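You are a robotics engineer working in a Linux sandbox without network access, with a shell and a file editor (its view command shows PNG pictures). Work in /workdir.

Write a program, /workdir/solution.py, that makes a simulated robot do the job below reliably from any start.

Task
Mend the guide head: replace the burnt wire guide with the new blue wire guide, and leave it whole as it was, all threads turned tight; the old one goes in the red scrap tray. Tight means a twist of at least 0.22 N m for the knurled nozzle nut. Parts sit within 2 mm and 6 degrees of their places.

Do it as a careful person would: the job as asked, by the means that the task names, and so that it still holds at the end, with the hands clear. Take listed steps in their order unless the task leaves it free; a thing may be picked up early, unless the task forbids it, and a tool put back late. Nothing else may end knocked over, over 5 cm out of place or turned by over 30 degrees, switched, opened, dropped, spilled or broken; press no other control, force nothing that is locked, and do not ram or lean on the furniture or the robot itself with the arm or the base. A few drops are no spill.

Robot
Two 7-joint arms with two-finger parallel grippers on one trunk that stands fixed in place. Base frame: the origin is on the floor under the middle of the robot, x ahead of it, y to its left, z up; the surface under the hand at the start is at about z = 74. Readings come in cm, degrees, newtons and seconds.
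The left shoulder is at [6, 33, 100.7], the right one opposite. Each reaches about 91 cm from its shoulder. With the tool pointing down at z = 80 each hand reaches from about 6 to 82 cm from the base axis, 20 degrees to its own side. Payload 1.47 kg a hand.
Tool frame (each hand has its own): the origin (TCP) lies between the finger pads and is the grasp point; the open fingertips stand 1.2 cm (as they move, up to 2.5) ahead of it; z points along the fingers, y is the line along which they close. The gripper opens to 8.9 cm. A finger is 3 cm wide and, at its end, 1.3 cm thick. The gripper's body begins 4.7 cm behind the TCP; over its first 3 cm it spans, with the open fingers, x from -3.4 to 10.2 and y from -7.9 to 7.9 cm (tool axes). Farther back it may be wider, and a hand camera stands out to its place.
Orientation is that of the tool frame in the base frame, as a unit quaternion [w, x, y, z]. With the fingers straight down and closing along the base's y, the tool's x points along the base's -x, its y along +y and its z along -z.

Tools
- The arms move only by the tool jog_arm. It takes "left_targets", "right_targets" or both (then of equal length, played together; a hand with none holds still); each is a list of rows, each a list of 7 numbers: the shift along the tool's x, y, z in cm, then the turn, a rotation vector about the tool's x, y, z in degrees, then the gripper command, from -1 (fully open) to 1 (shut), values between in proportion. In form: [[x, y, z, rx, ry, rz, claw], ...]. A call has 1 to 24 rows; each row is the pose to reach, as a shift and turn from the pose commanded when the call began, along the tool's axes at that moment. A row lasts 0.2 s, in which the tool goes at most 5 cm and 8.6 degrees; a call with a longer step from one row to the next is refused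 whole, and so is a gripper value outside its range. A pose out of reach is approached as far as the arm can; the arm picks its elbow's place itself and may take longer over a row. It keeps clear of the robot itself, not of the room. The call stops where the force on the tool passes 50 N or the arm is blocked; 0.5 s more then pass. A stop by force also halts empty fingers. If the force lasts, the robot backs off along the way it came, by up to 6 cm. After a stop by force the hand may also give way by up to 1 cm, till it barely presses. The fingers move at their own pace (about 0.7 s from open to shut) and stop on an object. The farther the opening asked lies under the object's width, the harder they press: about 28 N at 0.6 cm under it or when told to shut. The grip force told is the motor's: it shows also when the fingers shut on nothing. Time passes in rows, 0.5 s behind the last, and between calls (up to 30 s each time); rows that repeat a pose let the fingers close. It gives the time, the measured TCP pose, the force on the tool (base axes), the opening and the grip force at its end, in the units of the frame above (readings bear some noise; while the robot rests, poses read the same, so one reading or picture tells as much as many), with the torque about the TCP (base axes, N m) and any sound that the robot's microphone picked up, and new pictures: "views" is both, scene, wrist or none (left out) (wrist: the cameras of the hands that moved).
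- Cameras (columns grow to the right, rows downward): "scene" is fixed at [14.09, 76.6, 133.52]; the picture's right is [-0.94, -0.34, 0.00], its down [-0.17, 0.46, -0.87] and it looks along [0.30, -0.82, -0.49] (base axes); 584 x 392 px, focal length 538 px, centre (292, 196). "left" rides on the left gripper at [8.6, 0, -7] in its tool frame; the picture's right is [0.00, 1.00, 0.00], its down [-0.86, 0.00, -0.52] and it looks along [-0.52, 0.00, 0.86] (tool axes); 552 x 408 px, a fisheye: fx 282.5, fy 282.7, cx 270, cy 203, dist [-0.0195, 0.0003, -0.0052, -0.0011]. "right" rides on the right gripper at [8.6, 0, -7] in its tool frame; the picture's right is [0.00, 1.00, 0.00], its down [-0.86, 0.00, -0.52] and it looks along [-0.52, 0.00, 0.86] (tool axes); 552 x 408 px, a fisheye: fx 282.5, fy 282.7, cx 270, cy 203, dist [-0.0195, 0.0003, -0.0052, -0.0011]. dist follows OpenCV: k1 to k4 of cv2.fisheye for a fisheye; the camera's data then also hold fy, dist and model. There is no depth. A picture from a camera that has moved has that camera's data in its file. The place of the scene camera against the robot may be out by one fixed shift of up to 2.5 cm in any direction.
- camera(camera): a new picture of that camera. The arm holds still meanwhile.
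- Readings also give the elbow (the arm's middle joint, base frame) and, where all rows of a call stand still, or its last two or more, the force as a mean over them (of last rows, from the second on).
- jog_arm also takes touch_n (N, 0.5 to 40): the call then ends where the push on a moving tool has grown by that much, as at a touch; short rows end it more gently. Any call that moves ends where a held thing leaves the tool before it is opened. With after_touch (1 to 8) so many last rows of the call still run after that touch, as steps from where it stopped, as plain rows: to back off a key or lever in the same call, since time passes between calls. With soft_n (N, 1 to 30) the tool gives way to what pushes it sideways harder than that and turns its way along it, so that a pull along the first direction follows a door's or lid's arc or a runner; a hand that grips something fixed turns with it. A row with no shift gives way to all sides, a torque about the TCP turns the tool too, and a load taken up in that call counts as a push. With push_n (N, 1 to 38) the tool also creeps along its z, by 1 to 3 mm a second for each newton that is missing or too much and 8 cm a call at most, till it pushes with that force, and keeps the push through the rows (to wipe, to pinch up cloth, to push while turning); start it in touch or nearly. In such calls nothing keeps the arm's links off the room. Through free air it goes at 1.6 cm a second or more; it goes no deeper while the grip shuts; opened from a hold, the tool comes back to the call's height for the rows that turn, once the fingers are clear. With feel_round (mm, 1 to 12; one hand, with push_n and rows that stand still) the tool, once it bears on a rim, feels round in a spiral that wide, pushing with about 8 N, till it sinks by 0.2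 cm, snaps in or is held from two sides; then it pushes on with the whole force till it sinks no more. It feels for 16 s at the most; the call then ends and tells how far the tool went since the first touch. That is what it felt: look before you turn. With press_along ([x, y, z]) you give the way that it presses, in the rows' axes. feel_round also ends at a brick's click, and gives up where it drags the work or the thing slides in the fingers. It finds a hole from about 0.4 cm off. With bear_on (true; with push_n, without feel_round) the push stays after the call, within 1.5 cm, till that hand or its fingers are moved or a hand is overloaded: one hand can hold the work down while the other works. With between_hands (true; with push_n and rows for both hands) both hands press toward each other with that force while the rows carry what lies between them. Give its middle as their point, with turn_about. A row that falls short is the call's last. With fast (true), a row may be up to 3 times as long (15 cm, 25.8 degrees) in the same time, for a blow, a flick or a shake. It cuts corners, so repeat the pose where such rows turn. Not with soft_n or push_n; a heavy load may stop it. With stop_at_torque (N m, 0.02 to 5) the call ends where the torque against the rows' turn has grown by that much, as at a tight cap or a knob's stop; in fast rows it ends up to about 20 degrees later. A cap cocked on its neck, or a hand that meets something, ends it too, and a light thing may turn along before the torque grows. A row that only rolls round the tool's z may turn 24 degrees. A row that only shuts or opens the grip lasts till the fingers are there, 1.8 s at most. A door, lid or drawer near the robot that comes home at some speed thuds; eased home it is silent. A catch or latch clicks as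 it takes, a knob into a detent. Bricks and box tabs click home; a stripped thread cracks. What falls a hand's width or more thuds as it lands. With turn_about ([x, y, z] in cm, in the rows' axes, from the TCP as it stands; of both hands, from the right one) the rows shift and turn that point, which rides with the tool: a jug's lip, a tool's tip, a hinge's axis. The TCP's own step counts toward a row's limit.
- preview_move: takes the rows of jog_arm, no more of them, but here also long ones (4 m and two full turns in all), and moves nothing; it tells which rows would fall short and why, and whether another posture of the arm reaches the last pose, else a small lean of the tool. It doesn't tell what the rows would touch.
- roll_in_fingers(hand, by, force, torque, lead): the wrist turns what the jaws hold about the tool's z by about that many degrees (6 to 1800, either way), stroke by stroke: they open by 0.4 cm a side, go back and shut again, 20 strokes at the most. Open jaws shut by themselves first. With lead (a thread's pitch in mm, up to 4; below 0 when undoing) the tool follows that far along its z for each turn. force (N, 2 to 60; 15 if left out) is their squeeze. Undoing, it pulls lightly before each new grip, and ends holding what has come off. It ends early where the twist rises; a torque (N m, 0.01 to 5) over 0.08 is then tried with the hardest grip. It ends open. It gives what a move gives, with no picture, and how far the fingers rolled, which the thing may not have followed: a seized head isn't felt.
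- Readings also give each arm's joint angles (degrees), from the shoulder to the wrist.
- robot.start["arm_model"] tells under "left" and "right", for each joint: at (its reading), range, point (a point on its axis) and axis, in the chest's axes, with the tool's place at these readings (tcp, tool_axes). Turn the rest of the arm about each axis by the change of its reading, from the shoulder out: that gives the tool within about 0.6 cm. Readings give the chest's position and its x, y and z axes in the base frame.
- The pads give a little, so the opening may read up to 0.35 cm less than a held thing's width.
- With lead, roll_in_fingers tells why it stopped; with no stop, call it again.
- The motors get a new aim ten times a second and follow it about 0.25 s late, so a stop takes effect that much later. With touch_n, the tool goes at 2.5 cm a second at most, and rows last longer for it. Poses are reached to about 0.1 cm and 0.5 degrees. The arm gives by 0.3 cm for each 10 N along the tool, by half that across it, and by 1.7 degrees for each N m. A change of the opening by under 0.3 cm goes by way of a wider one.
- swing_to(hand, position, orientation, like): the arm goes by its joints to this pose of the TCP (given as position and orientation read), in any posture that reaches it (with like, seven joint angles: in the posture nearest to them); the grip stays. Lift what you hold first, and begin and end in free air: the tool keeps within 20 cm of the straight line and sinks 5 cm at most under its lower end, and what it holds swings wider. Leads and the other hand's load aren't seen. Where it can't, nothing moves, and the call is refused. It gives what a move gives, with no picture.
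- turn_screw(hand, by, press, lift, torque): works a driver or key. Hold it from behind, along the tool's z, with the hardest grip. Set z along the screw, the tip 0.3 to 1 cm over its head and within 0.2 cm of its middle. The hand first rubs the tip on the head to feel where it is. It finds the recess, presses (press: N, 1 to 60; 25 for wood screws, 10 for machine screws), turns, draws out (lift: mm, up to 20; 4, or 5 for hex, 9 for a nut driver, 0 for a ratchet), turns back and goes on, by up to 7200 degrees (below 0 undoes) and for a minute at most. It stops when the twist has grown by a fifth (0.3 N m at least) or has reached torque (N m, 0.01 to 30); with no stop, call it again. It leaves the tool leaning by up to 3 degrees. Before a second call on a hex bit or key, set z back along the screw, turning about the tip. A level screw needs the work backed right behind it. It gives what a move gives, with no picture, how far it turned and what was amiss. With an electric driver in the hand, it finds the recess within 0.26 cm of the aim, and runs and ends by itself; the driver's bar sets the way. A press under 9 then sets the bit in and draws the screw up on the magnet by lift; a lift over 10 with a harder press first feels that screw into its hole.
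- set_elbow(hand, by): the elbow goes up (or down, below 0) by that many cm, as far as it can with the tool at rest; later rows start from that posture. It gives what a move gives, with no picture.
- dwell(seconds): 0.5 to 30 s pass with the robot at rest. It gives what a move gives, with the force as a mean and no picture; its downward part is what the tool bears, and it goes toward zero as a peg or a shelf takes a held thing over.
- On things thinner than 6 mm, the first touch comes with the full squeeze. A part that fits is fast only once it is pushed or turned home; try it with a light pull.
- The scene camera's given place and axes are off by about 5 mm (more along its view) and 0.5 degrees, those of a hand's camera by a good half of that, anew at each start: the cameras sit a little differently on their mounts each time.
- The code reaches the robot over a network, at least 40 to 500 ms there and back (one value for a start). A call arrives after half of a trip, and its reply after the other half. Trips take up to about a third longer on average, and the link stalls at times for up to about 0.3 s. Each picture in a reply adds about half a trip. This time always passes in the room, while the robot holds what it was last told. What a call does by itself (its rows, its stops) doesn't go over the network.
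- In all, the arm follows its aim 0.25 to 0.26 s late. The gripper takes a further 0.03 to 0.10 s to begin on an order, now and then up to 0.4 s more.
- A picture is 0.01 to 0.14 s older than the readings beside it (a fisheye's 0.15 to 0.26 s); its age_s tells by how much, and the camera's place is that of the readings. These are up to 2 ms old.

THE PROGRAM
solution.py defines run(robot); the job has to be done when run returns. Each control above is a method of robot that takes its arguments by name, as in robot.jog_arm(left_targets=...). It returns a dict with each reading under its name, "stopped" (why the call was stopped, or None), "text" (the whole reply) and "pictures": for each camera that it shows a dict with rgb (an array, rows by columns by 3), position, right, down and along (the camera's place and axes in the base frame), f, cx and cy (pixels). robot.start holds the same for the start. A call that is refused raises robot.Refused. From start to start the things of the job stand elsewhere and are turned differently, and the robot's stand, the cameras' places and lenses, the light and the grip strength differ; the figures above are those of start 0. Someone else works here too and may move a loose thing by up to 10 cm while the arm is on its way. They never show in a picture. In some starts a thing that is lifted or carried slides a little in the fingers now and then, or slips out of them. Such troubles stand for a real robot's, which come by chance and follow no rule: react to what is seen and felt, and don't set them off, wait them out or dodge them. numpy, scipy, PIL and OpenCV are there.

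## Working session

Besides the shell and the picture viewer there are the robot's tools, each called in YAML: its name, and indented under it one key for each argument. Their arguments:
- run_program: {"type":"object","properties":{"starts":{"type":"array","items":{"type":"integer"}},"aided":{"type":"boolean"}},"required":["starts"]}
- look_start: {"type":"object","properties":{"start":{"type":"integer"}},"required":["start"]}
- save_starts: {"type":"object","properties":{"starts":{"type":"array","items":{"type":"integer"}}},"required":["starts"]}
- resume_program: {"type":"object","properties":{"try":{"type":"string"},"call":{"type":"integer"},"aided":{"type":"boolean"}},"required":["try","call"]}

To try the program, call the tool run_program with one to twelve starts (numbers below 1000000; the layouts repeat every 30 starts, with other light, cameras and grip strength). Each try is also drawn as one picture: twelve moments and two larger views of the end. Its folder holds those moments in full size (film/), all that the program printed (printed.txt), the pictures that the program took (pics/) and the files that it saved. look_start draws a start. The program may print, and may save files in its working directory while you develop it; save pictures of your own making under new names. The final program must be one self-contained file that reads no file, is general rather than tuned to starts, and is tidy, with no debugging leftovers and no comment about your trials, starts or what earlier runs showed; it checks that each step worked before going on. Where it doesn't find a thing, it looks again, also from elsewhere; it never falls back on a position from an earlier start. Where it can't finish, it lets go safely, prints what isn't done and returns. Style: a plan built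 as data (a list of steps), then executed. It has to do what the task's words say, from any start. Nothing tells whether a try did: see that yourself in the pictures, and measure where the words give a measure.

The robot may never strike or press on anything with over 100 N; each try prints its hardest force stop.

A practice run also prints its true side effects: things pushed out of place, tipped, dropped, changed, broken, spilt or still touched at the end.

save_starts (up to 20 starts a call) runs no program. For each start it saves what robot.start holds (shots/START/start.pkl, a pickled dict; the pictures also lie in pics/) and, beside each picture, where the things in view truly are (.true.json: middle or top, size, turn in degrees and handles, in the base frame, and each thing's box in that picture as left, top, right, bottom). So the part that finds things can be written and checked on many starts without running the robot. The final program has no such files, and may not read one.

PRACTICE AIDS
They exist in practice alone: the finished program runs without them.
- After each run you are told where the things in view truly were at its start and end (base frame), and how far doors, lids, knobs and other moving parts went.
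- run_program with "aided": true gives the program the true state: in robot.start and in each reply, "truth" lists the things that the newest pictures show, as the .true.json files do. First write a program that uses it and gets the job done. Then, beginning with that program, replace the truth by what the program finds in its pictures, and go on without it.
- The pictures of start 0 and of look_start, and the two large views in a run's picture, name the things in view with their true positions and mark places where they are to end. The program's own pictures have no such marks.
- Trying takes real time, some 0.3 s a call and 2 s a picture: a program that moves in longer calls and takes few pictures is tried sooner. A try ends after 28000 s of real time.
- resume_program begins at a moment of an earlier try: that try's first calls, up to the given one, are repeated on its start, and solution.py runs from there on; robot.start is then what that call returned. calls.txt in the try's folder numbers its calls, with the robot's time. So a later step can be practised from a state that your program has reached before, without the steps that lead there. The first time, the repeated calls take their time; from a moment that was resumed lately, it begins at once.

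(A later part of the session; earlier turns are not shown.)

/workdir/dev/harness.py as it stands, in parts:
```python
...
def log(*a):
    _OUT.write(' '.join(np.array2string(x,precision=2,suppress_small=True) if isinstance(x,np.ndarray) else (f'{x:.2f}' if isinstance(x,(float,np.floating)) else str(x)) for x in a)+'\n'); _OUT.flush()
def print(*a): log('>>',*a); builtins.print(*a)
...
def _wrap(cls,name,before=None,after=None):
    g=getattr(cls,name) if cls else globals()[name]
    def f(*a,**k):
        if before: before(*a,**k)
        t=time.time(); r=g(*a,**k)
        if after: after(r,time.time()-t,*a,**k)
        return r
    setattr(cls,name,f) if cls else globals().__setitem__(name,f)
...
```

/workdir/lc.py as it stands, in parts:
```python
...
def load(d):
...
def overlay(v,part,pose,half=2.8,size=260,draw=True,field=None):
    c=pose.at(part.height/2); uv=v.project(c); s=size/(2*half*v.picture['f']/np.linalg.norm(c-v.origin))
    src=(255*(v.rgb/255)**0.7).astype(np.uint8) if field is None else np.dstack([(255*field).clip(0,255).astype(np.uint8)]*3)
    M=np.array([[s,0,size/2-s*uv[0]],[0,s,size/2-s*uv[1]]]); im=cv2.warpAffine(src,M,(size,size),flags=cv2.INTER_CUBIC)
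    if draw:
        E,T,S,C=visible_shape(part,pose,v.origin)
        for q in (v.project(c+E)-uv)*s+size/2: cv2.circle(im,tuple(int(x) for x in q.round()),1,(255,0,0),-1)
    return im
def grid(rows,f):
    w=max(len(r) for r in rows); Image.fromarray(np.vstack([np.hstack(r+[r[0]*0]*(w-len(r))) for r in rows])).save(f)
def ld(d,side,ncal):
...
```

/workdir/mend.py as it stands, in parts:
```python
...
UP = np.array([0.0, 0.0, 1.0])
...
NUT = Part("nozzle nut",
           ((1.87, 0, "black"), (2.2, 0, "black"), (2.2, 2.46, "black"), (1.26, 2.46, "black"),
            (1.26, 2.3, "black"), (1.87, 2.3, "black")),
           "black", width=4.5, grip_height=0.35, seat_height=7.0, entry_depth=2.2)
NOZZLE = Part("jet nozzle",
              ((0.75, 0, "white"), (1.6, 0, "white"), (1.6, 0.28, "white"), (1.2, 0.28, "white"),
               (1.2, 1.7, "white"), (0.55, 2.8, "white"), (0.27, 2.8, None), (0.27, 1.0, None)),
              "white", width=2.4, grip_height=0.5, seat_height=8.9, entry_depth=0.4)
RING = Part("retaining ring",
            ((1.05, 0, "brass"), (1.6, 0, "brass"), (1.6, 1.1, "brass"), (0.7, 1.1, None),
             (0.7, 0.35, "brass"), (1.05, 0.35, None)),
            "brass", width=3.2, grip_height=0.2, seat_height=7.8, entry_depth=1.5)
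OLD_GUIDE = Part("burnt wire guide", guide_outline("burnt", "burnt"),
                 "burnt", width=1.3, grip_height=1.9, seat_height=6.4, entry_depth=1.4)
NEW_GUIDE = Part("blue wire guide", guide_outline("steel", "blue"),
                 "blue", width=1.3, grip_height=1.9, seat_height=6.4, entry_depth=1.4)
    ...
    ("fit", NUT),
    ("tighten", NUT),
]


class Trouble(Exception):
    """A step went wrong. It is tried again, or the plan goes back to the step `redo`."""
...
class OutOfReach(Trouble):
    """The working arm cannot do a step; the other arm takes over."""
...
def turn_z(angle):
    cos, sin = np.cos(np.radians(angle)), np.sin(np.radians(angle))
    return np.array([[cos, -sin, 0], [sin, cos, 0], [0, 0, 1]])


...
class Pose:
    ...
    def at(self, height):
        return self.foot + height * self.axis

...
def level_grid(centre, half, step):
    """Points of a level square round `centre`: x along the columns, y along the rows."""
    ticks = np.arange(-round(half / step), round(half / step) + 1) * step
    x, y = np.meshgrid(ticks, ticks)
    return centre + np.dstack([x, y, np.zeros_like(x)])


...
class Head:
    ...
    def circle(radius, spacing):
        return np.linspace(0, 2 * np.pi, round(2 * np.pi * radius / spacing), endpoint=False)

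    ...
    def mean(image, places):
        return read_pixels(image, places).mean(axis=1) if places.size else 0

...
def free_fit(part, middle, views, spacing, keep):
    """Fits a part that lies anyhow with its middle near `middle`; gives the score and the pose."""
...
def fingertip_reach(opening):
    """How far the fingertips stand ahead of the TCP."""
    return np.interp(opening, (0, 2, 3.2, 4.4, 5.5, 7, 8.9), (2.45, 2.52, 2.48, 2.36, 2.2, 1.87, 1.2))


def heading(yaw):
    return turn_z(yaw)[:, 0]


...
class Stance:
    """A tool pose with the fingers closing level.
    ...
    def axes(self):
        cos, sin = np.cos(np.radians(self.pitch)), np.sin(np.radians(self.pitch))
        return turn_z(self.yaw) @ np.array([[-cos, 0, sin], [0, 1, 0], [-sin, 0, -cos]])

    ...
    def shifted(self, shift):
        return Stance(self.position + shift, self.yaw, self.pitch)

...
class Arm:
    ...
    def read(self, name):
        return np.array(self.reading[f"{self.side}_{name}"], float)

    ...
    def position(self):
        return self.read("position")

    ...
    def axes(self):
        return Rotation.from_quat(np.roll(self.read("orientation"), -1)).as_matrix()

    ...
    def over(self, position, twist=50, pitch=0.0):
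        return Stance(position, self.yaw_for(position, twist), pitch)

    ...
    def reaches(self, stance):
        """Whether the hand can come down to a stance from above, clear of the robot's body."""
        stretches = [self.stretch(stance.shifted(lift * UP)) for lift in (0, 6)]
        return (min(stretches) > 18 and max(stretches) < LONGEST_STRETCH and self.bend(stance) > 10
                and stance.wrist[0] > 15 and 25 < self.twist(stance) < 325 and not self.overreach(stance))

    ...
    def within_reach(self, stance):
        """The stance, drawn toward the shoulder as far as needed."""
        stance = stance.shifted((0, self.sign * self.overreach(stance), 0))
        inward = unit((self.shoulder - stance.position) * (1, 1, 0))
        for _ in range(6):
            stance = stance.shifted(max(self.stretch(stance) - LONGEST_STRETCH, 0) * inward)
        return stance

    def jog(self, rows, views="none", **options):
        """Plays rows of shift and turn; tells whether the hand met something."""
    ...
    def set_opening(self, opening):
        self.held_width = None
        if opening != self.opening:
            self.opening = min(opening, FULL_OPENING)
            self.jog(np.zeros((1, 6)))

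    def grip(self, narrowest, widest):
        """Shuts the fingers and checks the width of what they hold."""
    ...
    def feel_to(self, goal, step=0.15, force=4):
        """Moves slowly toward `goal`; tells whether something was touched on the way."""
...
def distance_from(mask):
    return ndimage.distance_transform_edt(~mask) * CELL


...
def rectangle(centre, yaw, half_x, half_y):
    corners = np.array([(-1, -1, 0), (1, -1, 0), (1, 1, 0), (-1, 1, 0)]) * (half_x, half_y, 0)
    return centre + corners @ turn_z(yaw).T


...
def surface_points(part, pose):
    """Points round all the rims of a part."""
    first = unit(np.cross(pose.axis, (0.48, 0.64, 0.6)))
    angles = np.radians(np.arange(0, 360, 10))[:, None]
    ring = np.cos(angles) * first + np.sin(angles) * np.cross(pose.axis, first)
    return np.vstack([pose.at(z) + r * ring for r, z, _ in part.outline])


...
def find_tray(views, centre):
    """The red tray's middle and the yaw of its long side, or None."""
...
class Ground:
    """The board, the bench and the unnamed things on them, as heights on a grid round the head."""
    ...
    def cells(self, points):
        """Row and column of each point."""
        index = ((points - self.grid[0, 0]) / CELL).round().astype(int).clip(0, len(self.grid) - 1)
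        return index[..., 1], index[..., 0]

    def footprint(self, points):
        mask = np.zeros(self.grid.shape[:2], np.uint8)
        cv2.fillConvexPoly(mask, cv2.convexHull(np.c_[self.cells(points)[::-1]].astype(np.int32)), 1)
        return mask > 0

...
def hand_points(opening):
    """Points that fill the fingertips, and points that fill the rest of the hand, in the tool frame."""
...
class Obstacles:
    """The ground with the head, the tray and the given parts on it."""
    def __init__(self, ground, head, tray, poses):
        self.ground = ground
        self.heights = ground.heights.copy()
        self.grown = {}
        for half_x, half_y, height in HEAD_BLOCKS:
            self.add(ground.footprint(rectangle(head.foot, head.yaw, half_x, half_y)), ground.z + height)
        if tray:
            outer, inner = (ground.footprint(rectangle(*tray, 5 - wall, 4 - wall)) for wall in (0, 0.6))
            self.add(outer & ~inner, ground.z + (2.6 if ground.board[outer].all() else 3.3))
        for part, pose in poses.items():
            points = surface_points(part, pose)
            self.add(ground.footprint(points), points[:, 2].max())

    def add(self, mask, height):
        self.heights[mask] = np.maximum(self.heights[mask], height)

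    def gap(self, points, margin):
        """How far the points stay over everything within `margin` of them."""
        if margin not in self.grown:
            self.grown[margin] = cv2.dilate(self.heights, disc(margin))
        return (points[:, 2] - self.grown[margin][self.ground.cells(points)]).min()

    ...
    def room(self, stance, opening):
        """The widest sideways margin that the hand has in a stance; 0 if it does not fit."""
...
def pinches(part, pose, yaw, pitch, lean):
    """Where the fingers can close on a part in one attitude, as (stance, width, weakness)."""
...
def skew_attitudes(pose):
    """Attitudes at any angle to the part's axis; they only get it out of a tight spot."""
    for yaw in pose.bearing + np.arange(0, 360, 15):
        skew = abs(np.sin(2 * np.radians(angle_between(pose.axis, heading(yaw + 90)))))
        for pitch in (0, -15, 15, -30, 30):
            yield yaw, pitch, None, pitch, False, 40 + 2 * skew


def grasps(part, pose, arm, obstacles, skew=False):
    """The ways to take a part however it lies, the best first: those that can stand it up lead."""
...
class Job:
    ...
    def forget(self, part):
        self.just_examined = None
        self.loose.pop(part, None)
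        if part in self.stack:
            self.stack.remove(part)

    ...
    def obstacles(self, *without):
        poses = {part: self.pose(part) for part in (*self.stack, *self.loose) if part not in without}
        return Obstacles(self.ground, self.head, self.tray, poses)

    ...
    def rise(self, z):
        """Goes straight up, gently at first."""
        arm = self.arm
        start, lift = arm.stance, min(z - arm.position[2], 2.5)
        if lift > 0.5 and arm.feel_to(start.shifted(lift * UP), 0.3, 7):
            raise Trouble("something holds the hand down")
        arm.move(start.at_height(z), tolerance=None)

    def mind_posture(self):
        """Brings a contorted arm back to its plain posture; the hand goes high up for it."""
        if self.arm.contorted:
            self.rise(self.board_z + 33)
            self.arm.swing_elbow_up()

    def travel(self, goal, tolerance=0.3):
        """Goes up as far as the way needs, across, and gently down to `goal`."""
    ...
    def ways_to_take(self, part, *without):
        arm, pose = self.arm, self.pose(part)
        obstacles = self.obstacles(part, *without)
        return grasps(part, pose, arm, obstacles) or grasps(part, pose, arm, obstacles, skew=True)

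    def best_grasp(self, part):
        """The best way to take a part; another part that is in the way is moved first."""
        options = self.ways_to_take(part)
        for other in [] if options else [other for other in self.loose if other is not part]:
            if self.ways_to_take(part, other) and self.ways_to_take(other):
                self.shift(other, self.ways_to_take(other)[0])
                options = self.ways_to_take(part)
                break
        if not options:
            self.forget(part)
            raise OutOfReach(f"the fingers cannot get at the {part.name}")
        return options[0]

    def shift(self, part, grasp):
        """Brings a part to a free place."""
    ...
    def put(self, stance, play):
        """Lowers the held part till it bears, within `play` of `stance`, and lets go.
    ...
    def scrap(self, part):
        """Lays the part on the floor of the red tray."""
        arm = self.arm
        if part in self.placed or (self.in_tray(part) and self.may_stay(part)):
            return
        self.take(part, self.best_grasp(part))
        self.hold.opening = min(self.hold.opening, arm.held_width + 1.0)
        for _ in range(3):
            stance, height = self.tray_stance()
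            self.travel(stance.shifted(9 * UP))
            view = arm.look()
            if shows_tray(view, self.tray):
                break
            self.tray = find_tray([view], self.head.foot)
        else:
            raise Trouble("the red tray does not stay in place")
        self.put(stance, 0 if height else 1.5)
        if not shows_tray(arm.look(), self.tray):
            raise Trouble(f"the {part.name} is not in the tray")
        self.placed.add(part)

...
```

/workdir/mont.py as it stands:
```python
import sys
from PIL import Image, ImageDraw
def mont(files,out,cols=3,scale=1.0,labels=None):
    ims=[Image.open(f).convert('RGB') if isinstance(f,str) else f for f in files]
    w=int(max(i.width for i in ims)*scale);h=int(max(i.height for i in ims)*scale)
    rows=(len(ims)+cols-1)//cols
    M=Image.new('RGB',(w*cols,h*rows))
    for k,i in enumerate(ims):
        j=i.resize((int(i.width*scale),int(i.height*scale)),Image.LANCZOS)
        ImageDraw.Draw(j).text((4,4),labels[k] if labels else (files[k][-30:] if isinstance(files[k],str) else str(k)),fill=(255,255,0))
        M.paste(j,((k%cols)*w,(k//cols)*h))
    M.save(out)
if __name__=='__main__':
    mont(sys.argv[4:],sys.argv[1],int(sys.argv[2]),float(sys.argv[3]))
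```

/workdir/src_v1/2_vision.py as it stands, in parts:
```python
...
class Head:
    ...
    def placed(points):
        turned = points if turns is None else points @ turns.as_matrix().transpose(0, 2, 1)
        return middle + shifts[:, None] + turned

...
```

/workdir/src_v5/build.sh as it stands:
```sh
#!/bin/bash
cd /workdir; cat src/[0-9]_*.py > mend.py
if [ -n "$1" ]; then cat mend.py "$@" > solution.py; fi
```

```bash
cd /workdir; grep -v -e short -e slide runs/034_start22/out.txt | cut -c1-150 | sed -n '/DROP.*burnt/,$p' | head -44
```

```text
   DROP 242 burnt wire guide row 6 of 13 [ 43.9  -13.39  88.62]
>> scrap burnt wire guide: the part left the fingers
[244] t 573.90 recover left 
[247] t 580.00 survey left
    spot 0.83 [37.99  2.92 74.98] -2
    [257] head [37.99  3.   74.98] -0.17 moved [-0.    0.07  0.  ] n 31
    tray [ 45.54 -18.2   74.98] 172.87 [45.5, -18.0, 76.2]
[257] t 600.70 scrap left burnt wire guide
[257] t 600.70 locate left burnt wire guide
    [257] free 40 q 0.68 at [44.82 -9.53 75.92] tilt 73 err [-0.08 -0.03 -0.08] true tilt 77 dt 1.46
    [257] free 40 q 0.52 at [44.92 -8.85 76.31] tilt 152 err [0.02 0.65 0.31] true tilt 77 dt 1.63
    [257] free 40 q 0.18 at [37.99  6.85 80.22] tilt 64 err [-6.91 16.35  4.22] true tilt 77 dt 1.39
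    [257] free 40 q 0.17 at [ 49.3  -11.45  75.91] tilt 32 err [ 4.4  -1.95 -0.09] true tilt 77 dt 0.95
    [257] free 40 q 0.15 at [ 48.98 -14.45  75.64] tilt 117 err [ 4.08 -4.95 -0.36] true tilt 77 dt 0.99
    [257] free 40 q 0.20 at [37.98  6.99 80.48] tilt 103 err [-6.92 16.49  4.48] true tilt 77 dt 1.23
    [257] free 40 q 0.16 at [ 48.96 -13.95  76.19] tilt 63 err [ 4.06 -4.45  0.19] true tilt 77 dt 0.97
    [257] free 40 q 0.16 at [ 46.81 -23.05  76.38] tilt 52 err [  1.91 -13.55   0.38] true tilt 77 dt 1.25
    [270] free 25 q 0.54 at [44.91 -9.48 76.03] tilt 74 err [0.01 0.02 0.03] true tilt 77 dt 2.91
>> scrap burnt wire guide: the fingers cannot get at the burnt wire guide
[270] t 641.80 recover left 
[272] t 3.40 survey right
    spot 0.77 [37.89  2.4  74.98] 0
    [289] head [37.99  3.01 74.99] 0.17 moved [0.11 0.61 0.01] n 54 [ 0.35 -0.    0.   -0.03 -0.18 -0.1 ]
    tray [ 45.66 -18.14  74.99] 173.29 [45.5, -18.0, 76.2]
[289] t 695.20 scrap right burnt wire guide
[289] t 695.20 locate right burnt wire guide
    [289] free 40 q 0.67 at [44.91 -9.48 75.91] tilt 74 err [ 0.01  0.02 -0.09] true tilt 77 dt 1.94
    [289] free 40 q 0.45 at [44.97 -8.76 76.31] tilt 147 err [0.07 0.74 0.31] true tilt 77 dt 1.86
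    [289] free 40 q 0.17 at [ 49.39 -11.36  76.02] tilt 37 err [ 4.49 -1.86  0.02] true tilt 77 dt 1.24
    [289] free 40 q 0.14 at [ 49.39 -14.5   74.99] tilt 63 err [ 4.49 -5.   -1.01] true tilt 77 dt 1.64
    [289] free 40 q 0.16 at [37.96  7.08 80.3 ] tilt 116 err [-6.94 16.58  4.3 ] true tilt 77 dt 2.20
    [289] free 40 q 0.15 at [38.16  3.3  81.68] tilt 20 err [-6.74 12.8   5.68] true tilt 77 dt 1.55
    [289] free 40 q 0.15 at [39.89 -1.56 80.13] tilt 130 err [-5.01  7.94  4.13] true tilt 77 dt 1.42
    [289] free 40 q 0.14 at [ 48.8  -13.81  76.26] tilt 58 err [ 3.9  -4.31  0.26] true tilt 77 dt 1.55
    [301] free 25 q 0.60 at [44.88 -9.48 75.99] tilt 75 err [-0.02  0.02 -0.01] true tilt 77 dt 2.09
>> scrap burnt wire guide: the fingers cannot get at the burnt wire guide
[301] t 735.50 recover right 
[303] t 658.10 survey left
    spot 0.81 [37.99  2.91 74.99] -2
    [322] head [38.01  3.02 75.04] -0.15 moved [0.01 0.11 0.05] n 54 [-0.01  0.07 -0.02 -0.1  -0.02  0.04]
    tray [ 45.51 -18.17  75.04] 172.41 [45.5, -18.0, 76.2]
[322] t 792.20 scrap left burnt wire guide
[322] t 792.20 locate left burnt wire guide
    [322] free 40 q 0.68 at [44.85 -9.5  75.93] tilt 73 err [-0.05 -0.   -0.07] true tilt 77 dt 2.03
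```

```bash
cd /workdir; cat > t24.py <<'E'
from lc import *
arm,head,views,near=ld('034_start22','left',257)
nv=near(270)
q,pose=free_fit(OLD_GUIDE,np.array([44.9,-9.5,76.0]),nv,25,6); print(q,pose,pose.bearing)
tray=find_tray(views,head.foot)
poses={NUT:Pose(np.array([49.5,3,75.]),UP),NOZZLE:Pose(np.array([38,16.1,75.]),UP),RING:Pose(np.array([35.5,-10,75.]),UP),NEW_GUIDE:Pose(np.array([55.9,-8.4,75.]),UP)}
g=Ground(views+nv,head,tray,{**poses,OLD_GUIDE:pose}); ob=Obstacles(g,head,tray,poses)
c=pose.at(1.45); r,k=g.cells(c); H=ob.heights[r-32:r+32,k-32:k+32]
im=cv2.applyColorMap(((H-74)*50).clip(0,255).astype(np.uint8),cv2.COLORMAP_VIRIDIS)[...,::-1].copy(); im=cv2.resize(im,(320,320),interpolation=0)
for p in surface_points(OLD_GUIDE,pose): cv2.circle(im,(int((p[0]-c[0])*20+162),int((p[1]-c[1])*20+162)),1,(255,0,0),-1)
grid([[overlay(v,OLD_GUIDE,pose,half=7,size=320) for v in nv]+[im[::-1]]],'pics/a.png')
print(len(grasps(OLD_GUIDE,pose,arm,ob)),len(grasps(OLD_GUIDE,pose,arm,ob,True)))
pickle.dump((pose,poses,tray),open('t24.pkl','wb'))
E
python3 t24.py
```

```text
0.5595394839460552 Pose(foot=array([ 44.72, -10.86,  75.63]), axis=array([0.13, 0.95, 0.28])) 82.4676206244152
0 0
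```

View /workdir/pics/a.png

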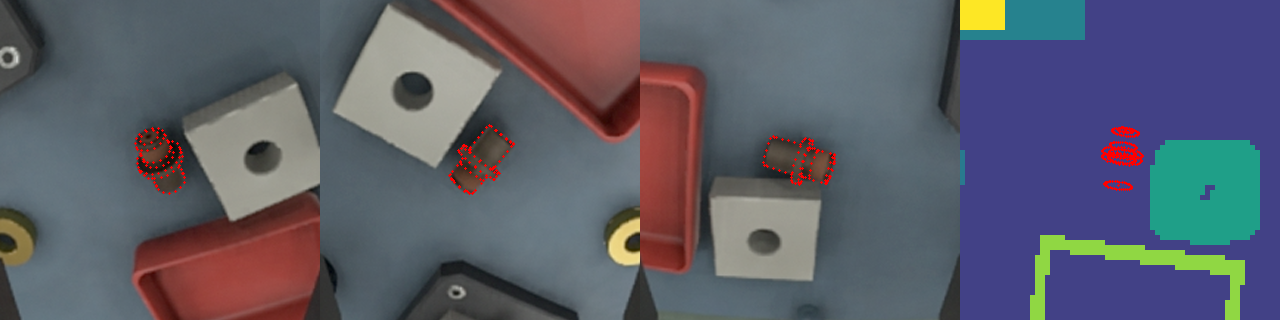

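```bash
cd /workdir; cat > t25.py <<'E'
from lc import *
arm,head,views,near=ld('034_start22','left',257)
nv=near(270); pose,poses,tray=pickle.load(open('t24.pkl','rb'))
g=Ground(views+nv,head,tray,{**poses,OLD_GUIDE:pose}); ob=Obstacles(g,head,tray,poses)
res=[]
for yaw,pitch,lean,pp,up,cost in skew_attitudes(pose):
    for st,w,weak in pinches(OLD_GUIDE,pose,yaw,pitch,lean):
        if arm.reaches(st):
            tips,rest=(st.position+p@st.axes.T for p in hand_points(round(w+0.8,1)))
            res.append((ob.gap(tips,0.25),ob.gap(rest,0.75)-0.3,round(yaw),pitch,w,weak))
for r in sorted(res,key=lambda r:-min(r[:2]))[:8]: print(np.array(r))
E
python3 t25.py; grep -n -i "link\|finger" /dev/null; python3 - <<'E'
import pickle
st=pickle.load(open('/workdir/shots/22/start.pkl','rb')); print(st.keys())
E
```

```text
[  0.91  -0.19 187.     0.     3.1    0.53]
[  0.91  -0.19 367.     0.     3.1    0.53]
[  0.88  -0.22 157.     0.     3.1    0.53]
[  0.88  -0.22 157.     0.     3.1    0.53]
[  0.88  -0.22 157.     0.     3.1    0.53]
[  0.88  -0.22 337.     0.     3.1    0.53]
[  0.88  -0.22 337.     0.     3.1    0.53]
[  0.88  -0.22 337.     0.     3.1    0.53]
dict_keys(['stopped', 'text', 'time_s', 'left_position', 'left_orientation', 'left_contact_force', 'left_torque', 'left_width', 'left_finger_force', 'left_joint angles', 'left_elbow', 'right_position', 'right_orientation', 'right_contact_force', 'right_torque', 'right_width', 'right_finger_force', 'right_joint angles', 'right_elbow', 'chest position', 'chest axes', 'pictures', 'arm_model'])
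```

```bash
cd /workdir; ls runs/034_start22/film runs/030_start15 | head -30; grep -v -e short -e slide runs/030_start15/out.txt | cut -c1-150 | sed -n '/DROP.*blue/,$p' | head -14; grep -n "\] head.*\]$\|survey" runs/030_start15/out.txt | cut -c1-100 | head -14
```

```text
runs/030_start15:
calls.pkl
calls.txt
film
film.png
out.txt
pics
printed.txt
solution.py

runs/034_start22/film:
00_0s.png
01_50s.png
02_91s.png
03_155s.png
04_222s.png
05_313s.png
06_436s.png
07_615s.png
08_808s.png
09_1012s.png
10_1186s.png
11_1364s.png
   DROP 396 blue wire guide row 2 of 10 [37.74 -5.88 89.7 ]
>> fit blue wire guide: the part left the fingers
[398] t 700.80 recover right 
[401] t 706.00 survey right
    spot 0.82 [32.97  7.67 74.98] 12
    [411] head [33.07  7.78 74.98] 12.66 moved [0.1  0.11 0.  ] n 31
    tray [34.81 -4.87 74.98] 5.71 [34.8, -4.8, 76.2]
[411] t 721.60 fit right blue wire guide
[411] t 721.60 locate right blue wire guide
    [411] free 40 q 0.34 at [37.53 -3.7  77.08] tilt 154 err [-0.07  0.2   0.68] true tilt 108 dt 1.11
    [424] free 25 q 0.40 at [37.64 -3.88 76.41] tilt 108 err [0.04 0.02 0.01] true tilt 108 dt 1.95
>> fit blue wire guide: the fingers cannot get at the blue wire guide
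[424] t 747.40 recover right 
[426] t 3.00 survey left
1:[0] t 0.00 survey right
3:    [17] head [32.99  8.02 74.98] 0.17 moved [-0.23  0.34 -0.02] n 54 [ 0.05 -0.13 -0.42 -0.14 -0.
20:[103] t 183.20 survey right
32:[127] t 235.70 survey right
44:[212] t 373.40 survey right
94:[401] t 706.00 survey right
104:[426] t 3.00 survey left
106:    [443] head [33.07  7.79 75.01] 12.54 moved [0.11 0.01 0.02] n 54 [-0.02 -0.04 -0.66  0.36  0
114:[457] t 758.80 survey right
116:    [474] head [33.08  7.78 75.  ] 12.65 moved [ 0.1   0.09 -0.01] n 54 [-0.02 -0.02 -0.03  0.07
125:[488] t 825.50 survey left
127:    [510] head [33.07  7.78 75.01] 12.56 moved [0.19 0.11 0.02] n 54 [ 0.05  0.   -0.01  0.02  0
135:[524] t 898.40 survey right
137:    [544] head [33.08  7.78 75.  ] 12.64 moved [ 0.11  0.1  -0.01] n 55 [ 0.03 -0.03 -0.02  0.06
```

```bash
cd /workdir; python3 - <<'E'
def sub(f,a,b):
    s=open(f).read(); assert s.count(a)==1,(f,a,s.count(a)); open(f,'w').write(s.replace(a,b))
A='src/3_arm.py'; M='src/4_map.py'; J='src/5_job.py'
sub(M,'''            outer, inner = (ground.footprint(rectangle(*tray, 5 - wall, 4 - wall)) for wall in (0, 0.6))
            self.add(outer & ~inner, ground.z + (2.6 if ground.board[outer].all() else 3.3))
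''','''            outer, inner, middle = (ground.footprint(rectangle(*tray, 5 - inset, 4 - inset))
                                    for inset in (0, 0.6, 3))
            self.add(outer & ~inner, ground.z + (2.6 if ground.board[middle].all() else 3.3))
''')
open(M,'a').write('''

def drags(part, pose, arm, obstacles):
    """Stances with the shut fingertips on a wedged part, each with a shift that pulls it clear."""
    points, middle = surface_points(part, pose), pose.at(part.height / 2)
    top = points[points[:, 2] > points[:, 2].max() - 0.05].mean(axis=0)
    free = distance_from(obstacles.heights > points[:, 2].min() + 0.6)
    shares = np.array([[0.3], [0.6], [1.0]])
    shifts = sorted((3.5 * heading(bearing) for bearing in range(0, 360, 15)),
                    key=lambda shift: -free[obstacles.ground.cells(middle + shares * shift)].sum())
    offsets = sorted(level_grid(np.zeros(3), 0.9, 0.45).reshape(-1, 3), key=np.linalg.norm)
    for shift, offset, yaw in product(shifts[:6], offsets, range(0, 360, 15)):
        stance = Stance(top + turn_z(yaw) @ offset + fingertip_reach(0) * UP, yaw)
        way = [stance, *map(stance.shifted, shares * shift)]
        if all(arm.reaches(step) and obstacles.room(step, 0) for step in way):
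            yield stance, shift
''')
sub(J,'''        """The best way to take a part; another part that is in the way is moved first."""
''','''        """The best way to take a part; if need be, another part is moved or this one pulled clear first."""
''')
sub(J,'''                break
        if not options:
            self.forget(part)
            raise OutOfReach(f"the fingers cannot get at the {part.name}")
        return options[0]
''','''                break
        if not options and self.drag(part):
            options = self.ways_to_take(part)
        if not options:
            self.forget(part)
            raise OutOfReach(f"the fingers cannot get at the {part.name}")
        return options[0]

    def drag(self, part):
        """Pulls a part out of a tight spot under the fingertips; tells whether there was room for that."""
        arm = self.arm
        stance, shift = next(drags(part, self.pose(part), arm, self.obstacles(part)), (None, None))
        if stance:
            self.mind_posture()
            arm.set_opening(0)
            self.travel(stance.shifted(UP), tolerance=0.1)
            self.forget(part)
            self.views = []
            if arm.feel_to(stance.shifted(-0.6 * UP), 0.1, 2):
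                arm.feel_to(arm.stance.shifted(shift), 0.2, 10)
            self.rise(arm.position[2] + 4)
        return bool(stance)
''')
E
src/build.sh; awk 'length>108' mend.py
cat > t26.py <<'E'
from lc import *
import time
arm,head,views,near=ld('034_start22','left',257)
nv=near(270); pose,poses,tray=pickle.load(open('t24.pkl','rb'))
g=Ground(views+nv,head,tray,{**poses,OLD_GUIDE:pose}); ob=Obstacles(g,head,tray,poses)
print(len(grasps(OLD_GUIDE,pose,arm,ob)),len(grasps(OLD_GUIDE,pose,arm,ob,True)))
t=time.time(); print(next(drags(OLD_GUIDE,pose,arm,ob),None),time.time()-t)
arm,head,views,near=ld('030_start15','right',411)
nv=near(424); tray=find_tray(views,head.foot)
q,pose=free_fit(NEW_GUIDE,np.array([37.6,-3.9,76.4]),nv,25,6); print(q,pose,tray)
g=Ground(views+nv,head,tray,{NEW_GUIDE:pose}); ob=Obstacles(g,head,tray,{})
print(len(grasps(NEW_GUIDE,pose,arm,ob)),len(grasps(NEW_GUIDE,pose,arm,ob,True)))
t=time.time(); print(next(drags(NEW_GUIDE,pose,arm,ob),None),time.time()-t)
grid([[overlay(v,NEW_GUIDE,pose,half=7,size=320) for v in nv]],'pics/a.png')
far=Pose(np.array([70,60,75.]),UP); t=time.time(); print(next(drags(NEW_GUIDE,far,arm,ob),None),time.time()-t)
E
python3 t26.py
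```

```text
0 94
(Stance(position=array([44.98, -8.94, 79.49]), yaw=0, pitch=0.0), array([-3.38,  0.91,  0.  ])) 0.007743358612060547
0.3697216633104572 Pose(foot=array([37.94, -5.17, 77.23]), axis=array([-0.18,  0.87, -0.46])) [array([34.8 , -4.87, 74.98]), np.float64(5.7105937004089355)]
0 0
(Stance(position=array([37.85, -4.88, 80.27]), yaw=0, pitch=0.0), array([-3.38, -0.91,  0.  ])) 0.008154153823852539
None 0.18196868896484375
```

View /workdir/pics/a.png

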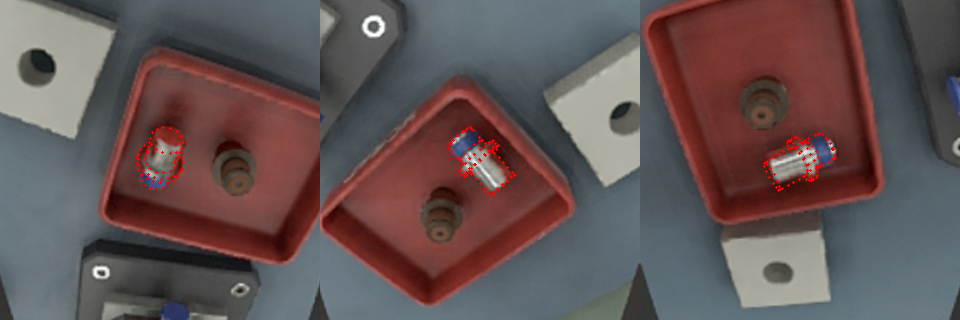

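```bash
cd /workdir; python3 - <<'E'
def sub(f,a,b):
    s=open(f).read(); assert s.count(a)==1,(f,a,s.count(a)); open(f,'w').write(s.replace(a,b))
D='src/1_data.py'; M='src/4_map.py'; J='src/5_job.py'
sub(D,'''    ("tighten", NUT),
]''','''    ("tighten", NUT),
    ("scrap", OLD_GUIDE),  # Only if it had to make way for a part that fell into the tray.
]''')
sub(J,'''        self.put(stance, 0 if height else 1.5)
''','''        self.loose[part] = self.put(stance, 0 if height else 1.5)
''')
sub(J,'''            raise Trouble(f"the {part.name} is not in the tray")
''','''            self.forget(part)
            raise Trouble(f"the {part.name} is not in the tray")
''')
sub(J,'''        self.forget(part)
        arm.grip(min''','''        self.forget(part)
        self.placed.discard(part)
        arm.grip(min''')
E
cat > dev/d3.py <<'E'

# parts dropped into the tray or beside things (development only)
import zlib
def setup():
    rng=np.random.default_rng(zlib.crc32(np.array(_P.start['right_position']).tobytes())+SEED)
    todo=set([NEW_GUIDE]+[[RING,NOZZLE,NUT][int(rng.integers(3))]])
    def after(r,dt,j,part):
        if part not in todo: return
        todo.discard(part); a=j.arm
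        off=turn_z(j.tray[1])@(np.array([4.4-part.radius,3.4-part.radius,0])*rng.choice([-1,1],3)*rng.uniform(0.5,1,3))
        st=a.within_reach(a.over(j.tray[0]+off+(9+part.grip_height)*UP,rng.uniform(50,300),rng.uniform(-15,15)))
        j.travel(st,tolerance=None); log('   DROP',part.name,a.position)
        a.set_opening(j.hold.opening); j.hold=None; a.jog(np.zeros((8,6)))
        raise Trouble('dev drop')
    _wrap(Job,'take_upright',after=after)
    _wrap(Job,'drag',lambda j,p: log('   DRAG?',len(_P.calls),p.name,j.pose(p).at(p.height/2)),lambda r,dt,j,p: log('   DRAG',r,len(_P.calls)))
SEED=1
E
src/build.sh dev/harness.py dev/d3.py; awk 'length>108' mend.py
```

```text
(no output)
```

run_program:
  starts: [15,1,10,25]
  aided: true

```text
start 15: the program ran to its end; ended at 2610 s after 1453 calls; force stops 0; side effects: none; picture: runs/035_start15/film.png
truly, at the start (base frame, cm): blue wire guide middle [38.3, -13.0, 76.4], turned 5.0 degrees; jet nozzle middle [33.0, 8.0, 85.3], turned -90.0 degrees; knurled nozzle nut middle [33.0, 8.0, 83.3], turned -90.0 degrees; red scrap tray top [34.8, -4.8, 75.4], turned -175.0 degrees; guide head middle [33.0, 8.0, 78.9], turned -90.0 degrees; red scrap tray middle [34.8, -4.8, 76.2], turned -175.0 degrees; guide kit board middle [37.0, 8.0, 75.4], turned -90.0 degrees; guide head leaflet middle [70.8, 15.1, 87.3], turned -92.0 degrees
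truly, at the end (base frame, cm): blue wire guide middle [32.9, 8.0, 82.8], turned -18.0 degrees; retaining ring middle [32.9, 8.0, 83.3], turned 73.0 degrees; jet nozzle middle [33.0, 8.0, 85.3], turned -21.0 degrees; knurled nozzle nut middle [33.0, 8.0, 83.3], turned 83.0 degrees; burnt wire guide middle [34.6, -4.9, 76.8], turned 107.0 degrees; red scrap tray top [34.8, -4.9, 75.4], turned -174.0 degrees; red scrap tray middle [34.8, -4.9, 76.2], turned -174.0 degrees; guide head middle [33.0, 8.0, 78.9], turned -91.0 degrees; guide kit board middle [37.0, 8.0, 75.4], turned -90.0 degrees; blue parts case middle [29.0, -41.0, 74.8], turned -8.0 degrees; red parts case middle [43.0, -40.5, 74.8], turned 7.0 degrees; guide head leaflet middle [70.8, 15.1, 87.3], turned -92.0 degrees
truly, parts that move: brown mailer left inner wall turns from 90 (shut) to 0 (open) degrees: 0 at the start, 0 to 0 on the way, 0 at the end; brown mailer left wall top turns from 90 (shut) to 0 (open) degrees: 0 at the start, 0 to 0 on the way, 0 at the end; brown mailer left outer wall turns from 90 (shut) to 0 (open) degrees: -0 at the start, -0 to -0 on the way, -0 at the end; brown mailer left front ear turns from 90 (shut) to 0 (open) degrees: -0 at the start, -0 to -0 on the way, -0 at the end; brown mailer left back ear turns from 90 (shut) to 0 (open) degrees: 0 at the start, 0 to 0 on the way, 0 at the end; brown mailer left lid wing turns from 90 (shut) to 0 (open) degrees: 0 at the start, 0 to 0 on the way, 0 at the end; brown mailer front wall turns from 90 (shut) to 0 (open) degrees: -0 at the start, -0 to -0 on the way, -0 at the end; brown mailer back wall turns from 90 (shut) to 0 (open) degrees: -0 at the start, -0 to -0 on the way, -0 at the end
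fit blue wire guide: the blue wire guide is not where it was
fit blue wire guide: dev drop
fit blue wire guide: the fingers did not close on the part
fit retaining ring: the part left the fingers
fit retaining ring: the fingers cannot get at the retaining ring
fit retaining ring: the fingers cannot get at the retaining ring
fit retaining ring: the fingers cannot get at the retaining ring
fit retaining ring: the fingers cannot get at the retaining ring
fit nozzle nut: the part left the fingers
The nut bears 0.32 N m.
Done: the new guide is in the head and the burnt one in the tray.

start 1: the program ran to its end; ended at 4607 s after 2018 calls; force stops 0; side effects: none; picture: runs/035_start1/film.png
truly, at the start (base frame, cm): blue wire guide middle [51.5, -5.4, 76.4], turned 108.0 degrees; jet nozzle middle [33.0, 8.0, 85.3], turned -90.0 degrees; knurled nozzle nut middle [33.0, 8.0, 83.3], turned -90.0 degrees; red scrap tray top [34.2, -5.9, 75.4], turned 75.0 degrees; guide head middle [33.0, 8.0, 78.9], turned -90.0 degrees; red scrap tray middle [34.2, -5.9, 76.2], turned 75.0 degrees; guide kit board middle [37.0, 8.0, 75.4], turned -90.0 degrees; guide head leaflet middle [69.7, 17.8, 87.3], turned -97.0 degrees; red parts case middle [43.0, -40.5, 74.8], turned 7.0 degrees; blue parts case middle [29.0, -41.0, 74.8], turned -8.0 degrees
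truly, at the end (base frame, cm): blue wire guide middle [36.1, -5.5, 76.4], turned -24.0 degrees; retaining ring middle [44.2, 17.0, 75.5], turned -123.0 degrees; jet nozzle middle [33.0, 21.0, 76.4], turned -144.0 degrees; knurled nozzle nut middle [44.5, 8.1, 76.3], turned -127.0 degrees; burnt wire guide middle [34.3, -6.0, 76.8], turned -103.0 degrees; red scrap tray top [34.2, -5.9, 75.4], turned 75.0 degrees; guide head middle [33.0, 8.0, 78.9], turned -90.0 degrees; guide kit board middle [37.0, 8.0, 75.4], turned -90.0 degrees; red scrap tray middle [34.2, -5.9, 76.2], turned 75.0 degrees; guide head leaflet middle [69.7, 17.8, 87.3], turned -97.0 degrees
truly, parts that move: brown mailer left inner wall turns from 90 (shut) to 0 (open) degrees: 0 at the start, 0 to 0 on the way, 0 at the end; brown mailer left wall top turns from 90 (shut) to 0 (open) degrees: 0 at the start, 0 to 0 on the way, 0 at the end; brown mailer left outer wall turns from 90 (shut) to 0 (open) degrees: -0 at the start, -0 to -0 on the way, -0 at the end; brown mailer left back ear turns from 90 (shut) to 0 (open) degrees: 0 at the start, 0 to 0 on the way, 0 at the end; brown mailer left lid wing turns from 90 (shut) to 0 (open) degrees: 0 at the start, 0 to 0 on the way, 0 at the end; brown mailer back wall turns from 90 (shut) to 0 (open) degrees: -0 at the start, -0 to -0 on the way, -0 at the end; brown mailer lid turns from 90 (shut) to 0 (open) degrees: -0 at the start, -0 to -0 on the way, -0 at the end; brown mailer left front ear turns from 90 (shut) to 0 (open) degrees: -0 at the start, -0 to -0 on the way, -0 at the end
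fit blue wire guide: dev drop
fit blue wire guide: the blue wire guide is not in sight
fit blue wire guide: the blue wire guide is not in sight
fit blue wire guide: the fingers touched something beside the blue wire guide
fit blue wire guide: the blue wire guide is not in sight
fit blue wire guide: the blue wire guide is not in sight
fit blue wire guide: the blue wire guide is not in sight
fit blue wire guide: the blue wire guide is not in sight
fit blue wire guide: the blue wire guide is not in sight
fit blue wire guide: the blue wire guide is not in sight
Not done: fit blue wire guide; fit retaining ring; fit jet nozzle; fit nozzle nut; tighten nozzle nut; scrap burnt wire guide

start 10: the program ran to its end; ended at 2576 s after 1093 calls; force stops 0; side effects: none; picture: runs/035_start10/film.png
truly, at the start (base frame, cm): blue wire guide middle [38.4, -5.8, 76.4], turned -107.0 degrees; jet nozzle middle [33.0, 8.0, 85.3], turned -90.0 degrees; knurled nozzle nut middle [33.0, 8.0, 83.3], turned -90.0 degrees; red scrap tray top [31.0, -9.0, 75.4], turned -90.0 degrees; red scrap tray middle [31.0, -9.0, 76.2], turned -90.0 degrees; guide head middle [33.0, 8.0, 78.9], turned -90.0 degrees; guide kit board middle [37.0, 8.0, 75.4], turned -90.0 degrees
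truly, at the end (base frame, cm): blue wire guide middle [31.9, -6.7, 76.4], turned -117.0 degrees; retaining ring middle [44.0, 17.0, 75.5], turned -123.0 degrees; jet nozzle middle [32.9, 21.2, 76.4], turned -143.0 degrees; knurled nozzle nut middle [44.3, 8.1, 76.3], turned -126.0 degrees; burnt wire guide middle [31.2, -9.1, 76.8], turned -108.0 degrees; red scrap tray top [31.0, -9.0, 75.4], turned -90.0 degrees; red scrap tray middle [31.0, -9.0, 76.2], turned -90.0 degrees; guide head middle [33.0, 8.0, 78.9], turned -90.0 degrees; guide kit board middle [37.0, 8.0, 75.4], turned -90.0 degrees; brown mailer left inner wall middle [33.1, -52.6, 74.1], turned to 0.0 degrees (shut 90.0, open 0.0); brown mailer left wall top middle [33.1, -55.8, 74.1], turned to 0.0 degrees (shut 90.0, open 0.0); brown mailer left front ear middle [25.1, -60.0, 74.1], turned to -0.0 degrees (shut 90.0, open 0.0); blue parts case middle [29.0, -41.0, 74.8], turned -8.0 degrees; brown mailer left outer wall middle [33.1, -59.0, 74.1], turned to -0.0 degrees (shut 90.0, open 0.0); brown mailer left back ear middle [41.1, -60.0, 74.1], turned to 0.0 degrees (shut 90.0, open 0.0); red parts case middle [43.0, -40.5, 74.8], turned 7.0 degrees
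truly, parts that move: brown mailer left inner wall turns from 90 (shut) to 0 (open) degrees: 0 at the start, 0 to 0 on the way, 0 at the end; brown mailer left front ear turns from 90 (shut) to 0 (open) degrees: -0 at the start, -0 to -0 on the way, -0 at the end; brown mailer left wall top turns from 90 (shut) to 0 (open) degrees: 0 at the start, 0 to 0 on the way, 0 at the end; brown mailer left outer wall turns from 90 (shut) to 0 (open) degrees: -0 at the start, -0 to -0 on the way, -0 at the end; brown mailer left back ear turns from 90 (shut) to 0 (open) degrees: 0 at the start, 0 to 0 on the way, 0 at the end; brown mailer front wall turns from 90 (shut) to 0 (open) degrees: -0 at the start, -0 to -0 on the way, -0 at the end; brown mailer back wall turns from 90 (shut) to 0 (open) degrees: -0 at the start, -0 to -0 on the way, -0 at the end; brown mailer left lid wing turns from 90 (shut) to 0 (open) degrees: 0 at the start, 0 to 0 on the way, 0 at the end
fit blue wire guide: dev drop
fit blue wire guide: the fingers cannot get at the blue wire guide
fit blue wire guide: the fingers cannot get at the blue wire guide
fit blue wire guide: the fingers cannot get at the blue wire guide
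fit blue wire guide: the fingers cannot get at the blue wire guide
fit blue wire guide: the fingers cannot get at the blue wire guide
fit blue wire guide: the fingers cannot get at the blue wire guide
fit blue wire guide: the fingers cannot get at the blue wire guide
fit blue wire guide: the fingers cannot get at the blue wire guide
Not done: fit blue wire guide; fit retaining ring; fit jet nozzle; fit nozzle nut; tighten nozzle nut; scrap burnt wire guide

start 25: the program ran to its end; ended at 2918 s after 1360 calls; force stops 0; side effects: none; picture: runs/035_start25/film.png
truly, at the start (base frame, cm): blue wire guide middle [48.5, 8.9, 76.4], turned 135.0 degrees; jet nozzle middle [33.0, 18.0, 85.3], turned -90.0 degrees; knurled nozzle nut middle [33.0, 18.0, 83.3], turned -90.0 degrees; red scrap tray top [37.3, 1.2, 75.4], turned -92.0 degrees; guide head middle [33.0, 18.0, 78.9], turned -90.0 degrees; red scrap tray middle [37.3, 1.2, 76.2], turned -92.0 degrees; guide kit board middle [37.0, 18.0, 75.4], turned -90.0 degrees
truly, at the end (base frame, cm): jet nozzle middle [32.9, 18.0, 85.3], turned -10.0 degrees; knurled nozzle nut middle [32.9, 18.0, 83.3], turned 179.0 degrees; burnt wire guide middle [37.3, 1.1, 76.8], turned -106.0 degrees; red scrap tray top [37.3, 1.2, 75.4], turned -92.0 degrees; guide head middle [32.9, 18.0, 78.9], turned -92.0 degrees; guide kit board middle [37.0, 18.0, 75.4], turned -90.0 degrees; red scrap tray middle [37.3, 1.2, 76.2], turned -92.0 degrees; brown mailer left front ear middle [25.1, -50.0, 74.1], turned to -0.0 degrees (shut 90.0, open 0.0); brown mailer left outer wall middle [33.1, -49.0, 74.1], turned to -0.0 degrees (shut 90.0, open 0.0); brown mailer front wall middle [25.0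, -61.0, 74.1], turned to -0.0 degrees (shut 90.0, open 0.0); brown mailer left wall top middle [33.1, -45.8, 74.1], turned to 0.0 degrees (shut 90.0, open 0.0); brown mailer middle [33.1, -61.0, 74.1], turned -90.0 degrees; brown mailer left inner wall middle [33.1, -42.6, 74.1], turned to 0.0 degrees (shut 90.0, open 0.0); brown mailer left back ear middle [41.1, -50.0, 74.1], turned to 0.0 degrees (shut 90.0, open 0.0); brown mailer back wall middle [41.3, -61.0, 74.1], turned to -0.0 degrees (shut 90.0, open 0.0); blue parts case middle [29.0, -31.0, 74.8], turned -8.0 degrees
truly, parts that move: brown mailer left front ear turns from 90 (shut) to 0 (open) degrees: -0 at the start, -0 to -0 on the way, -0 at the end; brown mailer left outer wall turns from 90 (shut) to 0 (open) degrees: -0 at the start, -0 to -0 on the way, -0 at the end; brown mailer front wall turns from 90 (shut) to 0 (open) degrees: -0 at the start, -0 to -0 on the way, -0 at the end; brown mailer left wall top turns from 90 (shut) to 0 (open) degrees: 0 at the start, 0 to 0 on the way, 0 at the end; brown mailer left inner wall turns from 90 (shut) to 0 (open) degrees: 0 at the start, 0 to 0 on the way, 0 at the end; brown mailer left back ear turns from 90 (shut) to 0 (open) degrees: 0 at the start, 0 to 0 on the way, 0 at the end; brown mailer back wall turns from 90 (shut) to 0 (open) degrees: -0 at the start, -0 to -0 on the way, -0 at the end; brown mailer right front ear turns from 90 (shut) to 0 (open) degrees: -0 at the start, -0 to -0 on the way, -0 at the end
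fit blue wire guide: dev drop
fit blue wire guide: the blue wire guide is not in sight
fit blue wire guide: the blue wire guide is not in sight
fit jet nozzle: dev drop
The nut bears 0.32 N m.
Done: the new guide is in the head and the burnt one in the tray.
```

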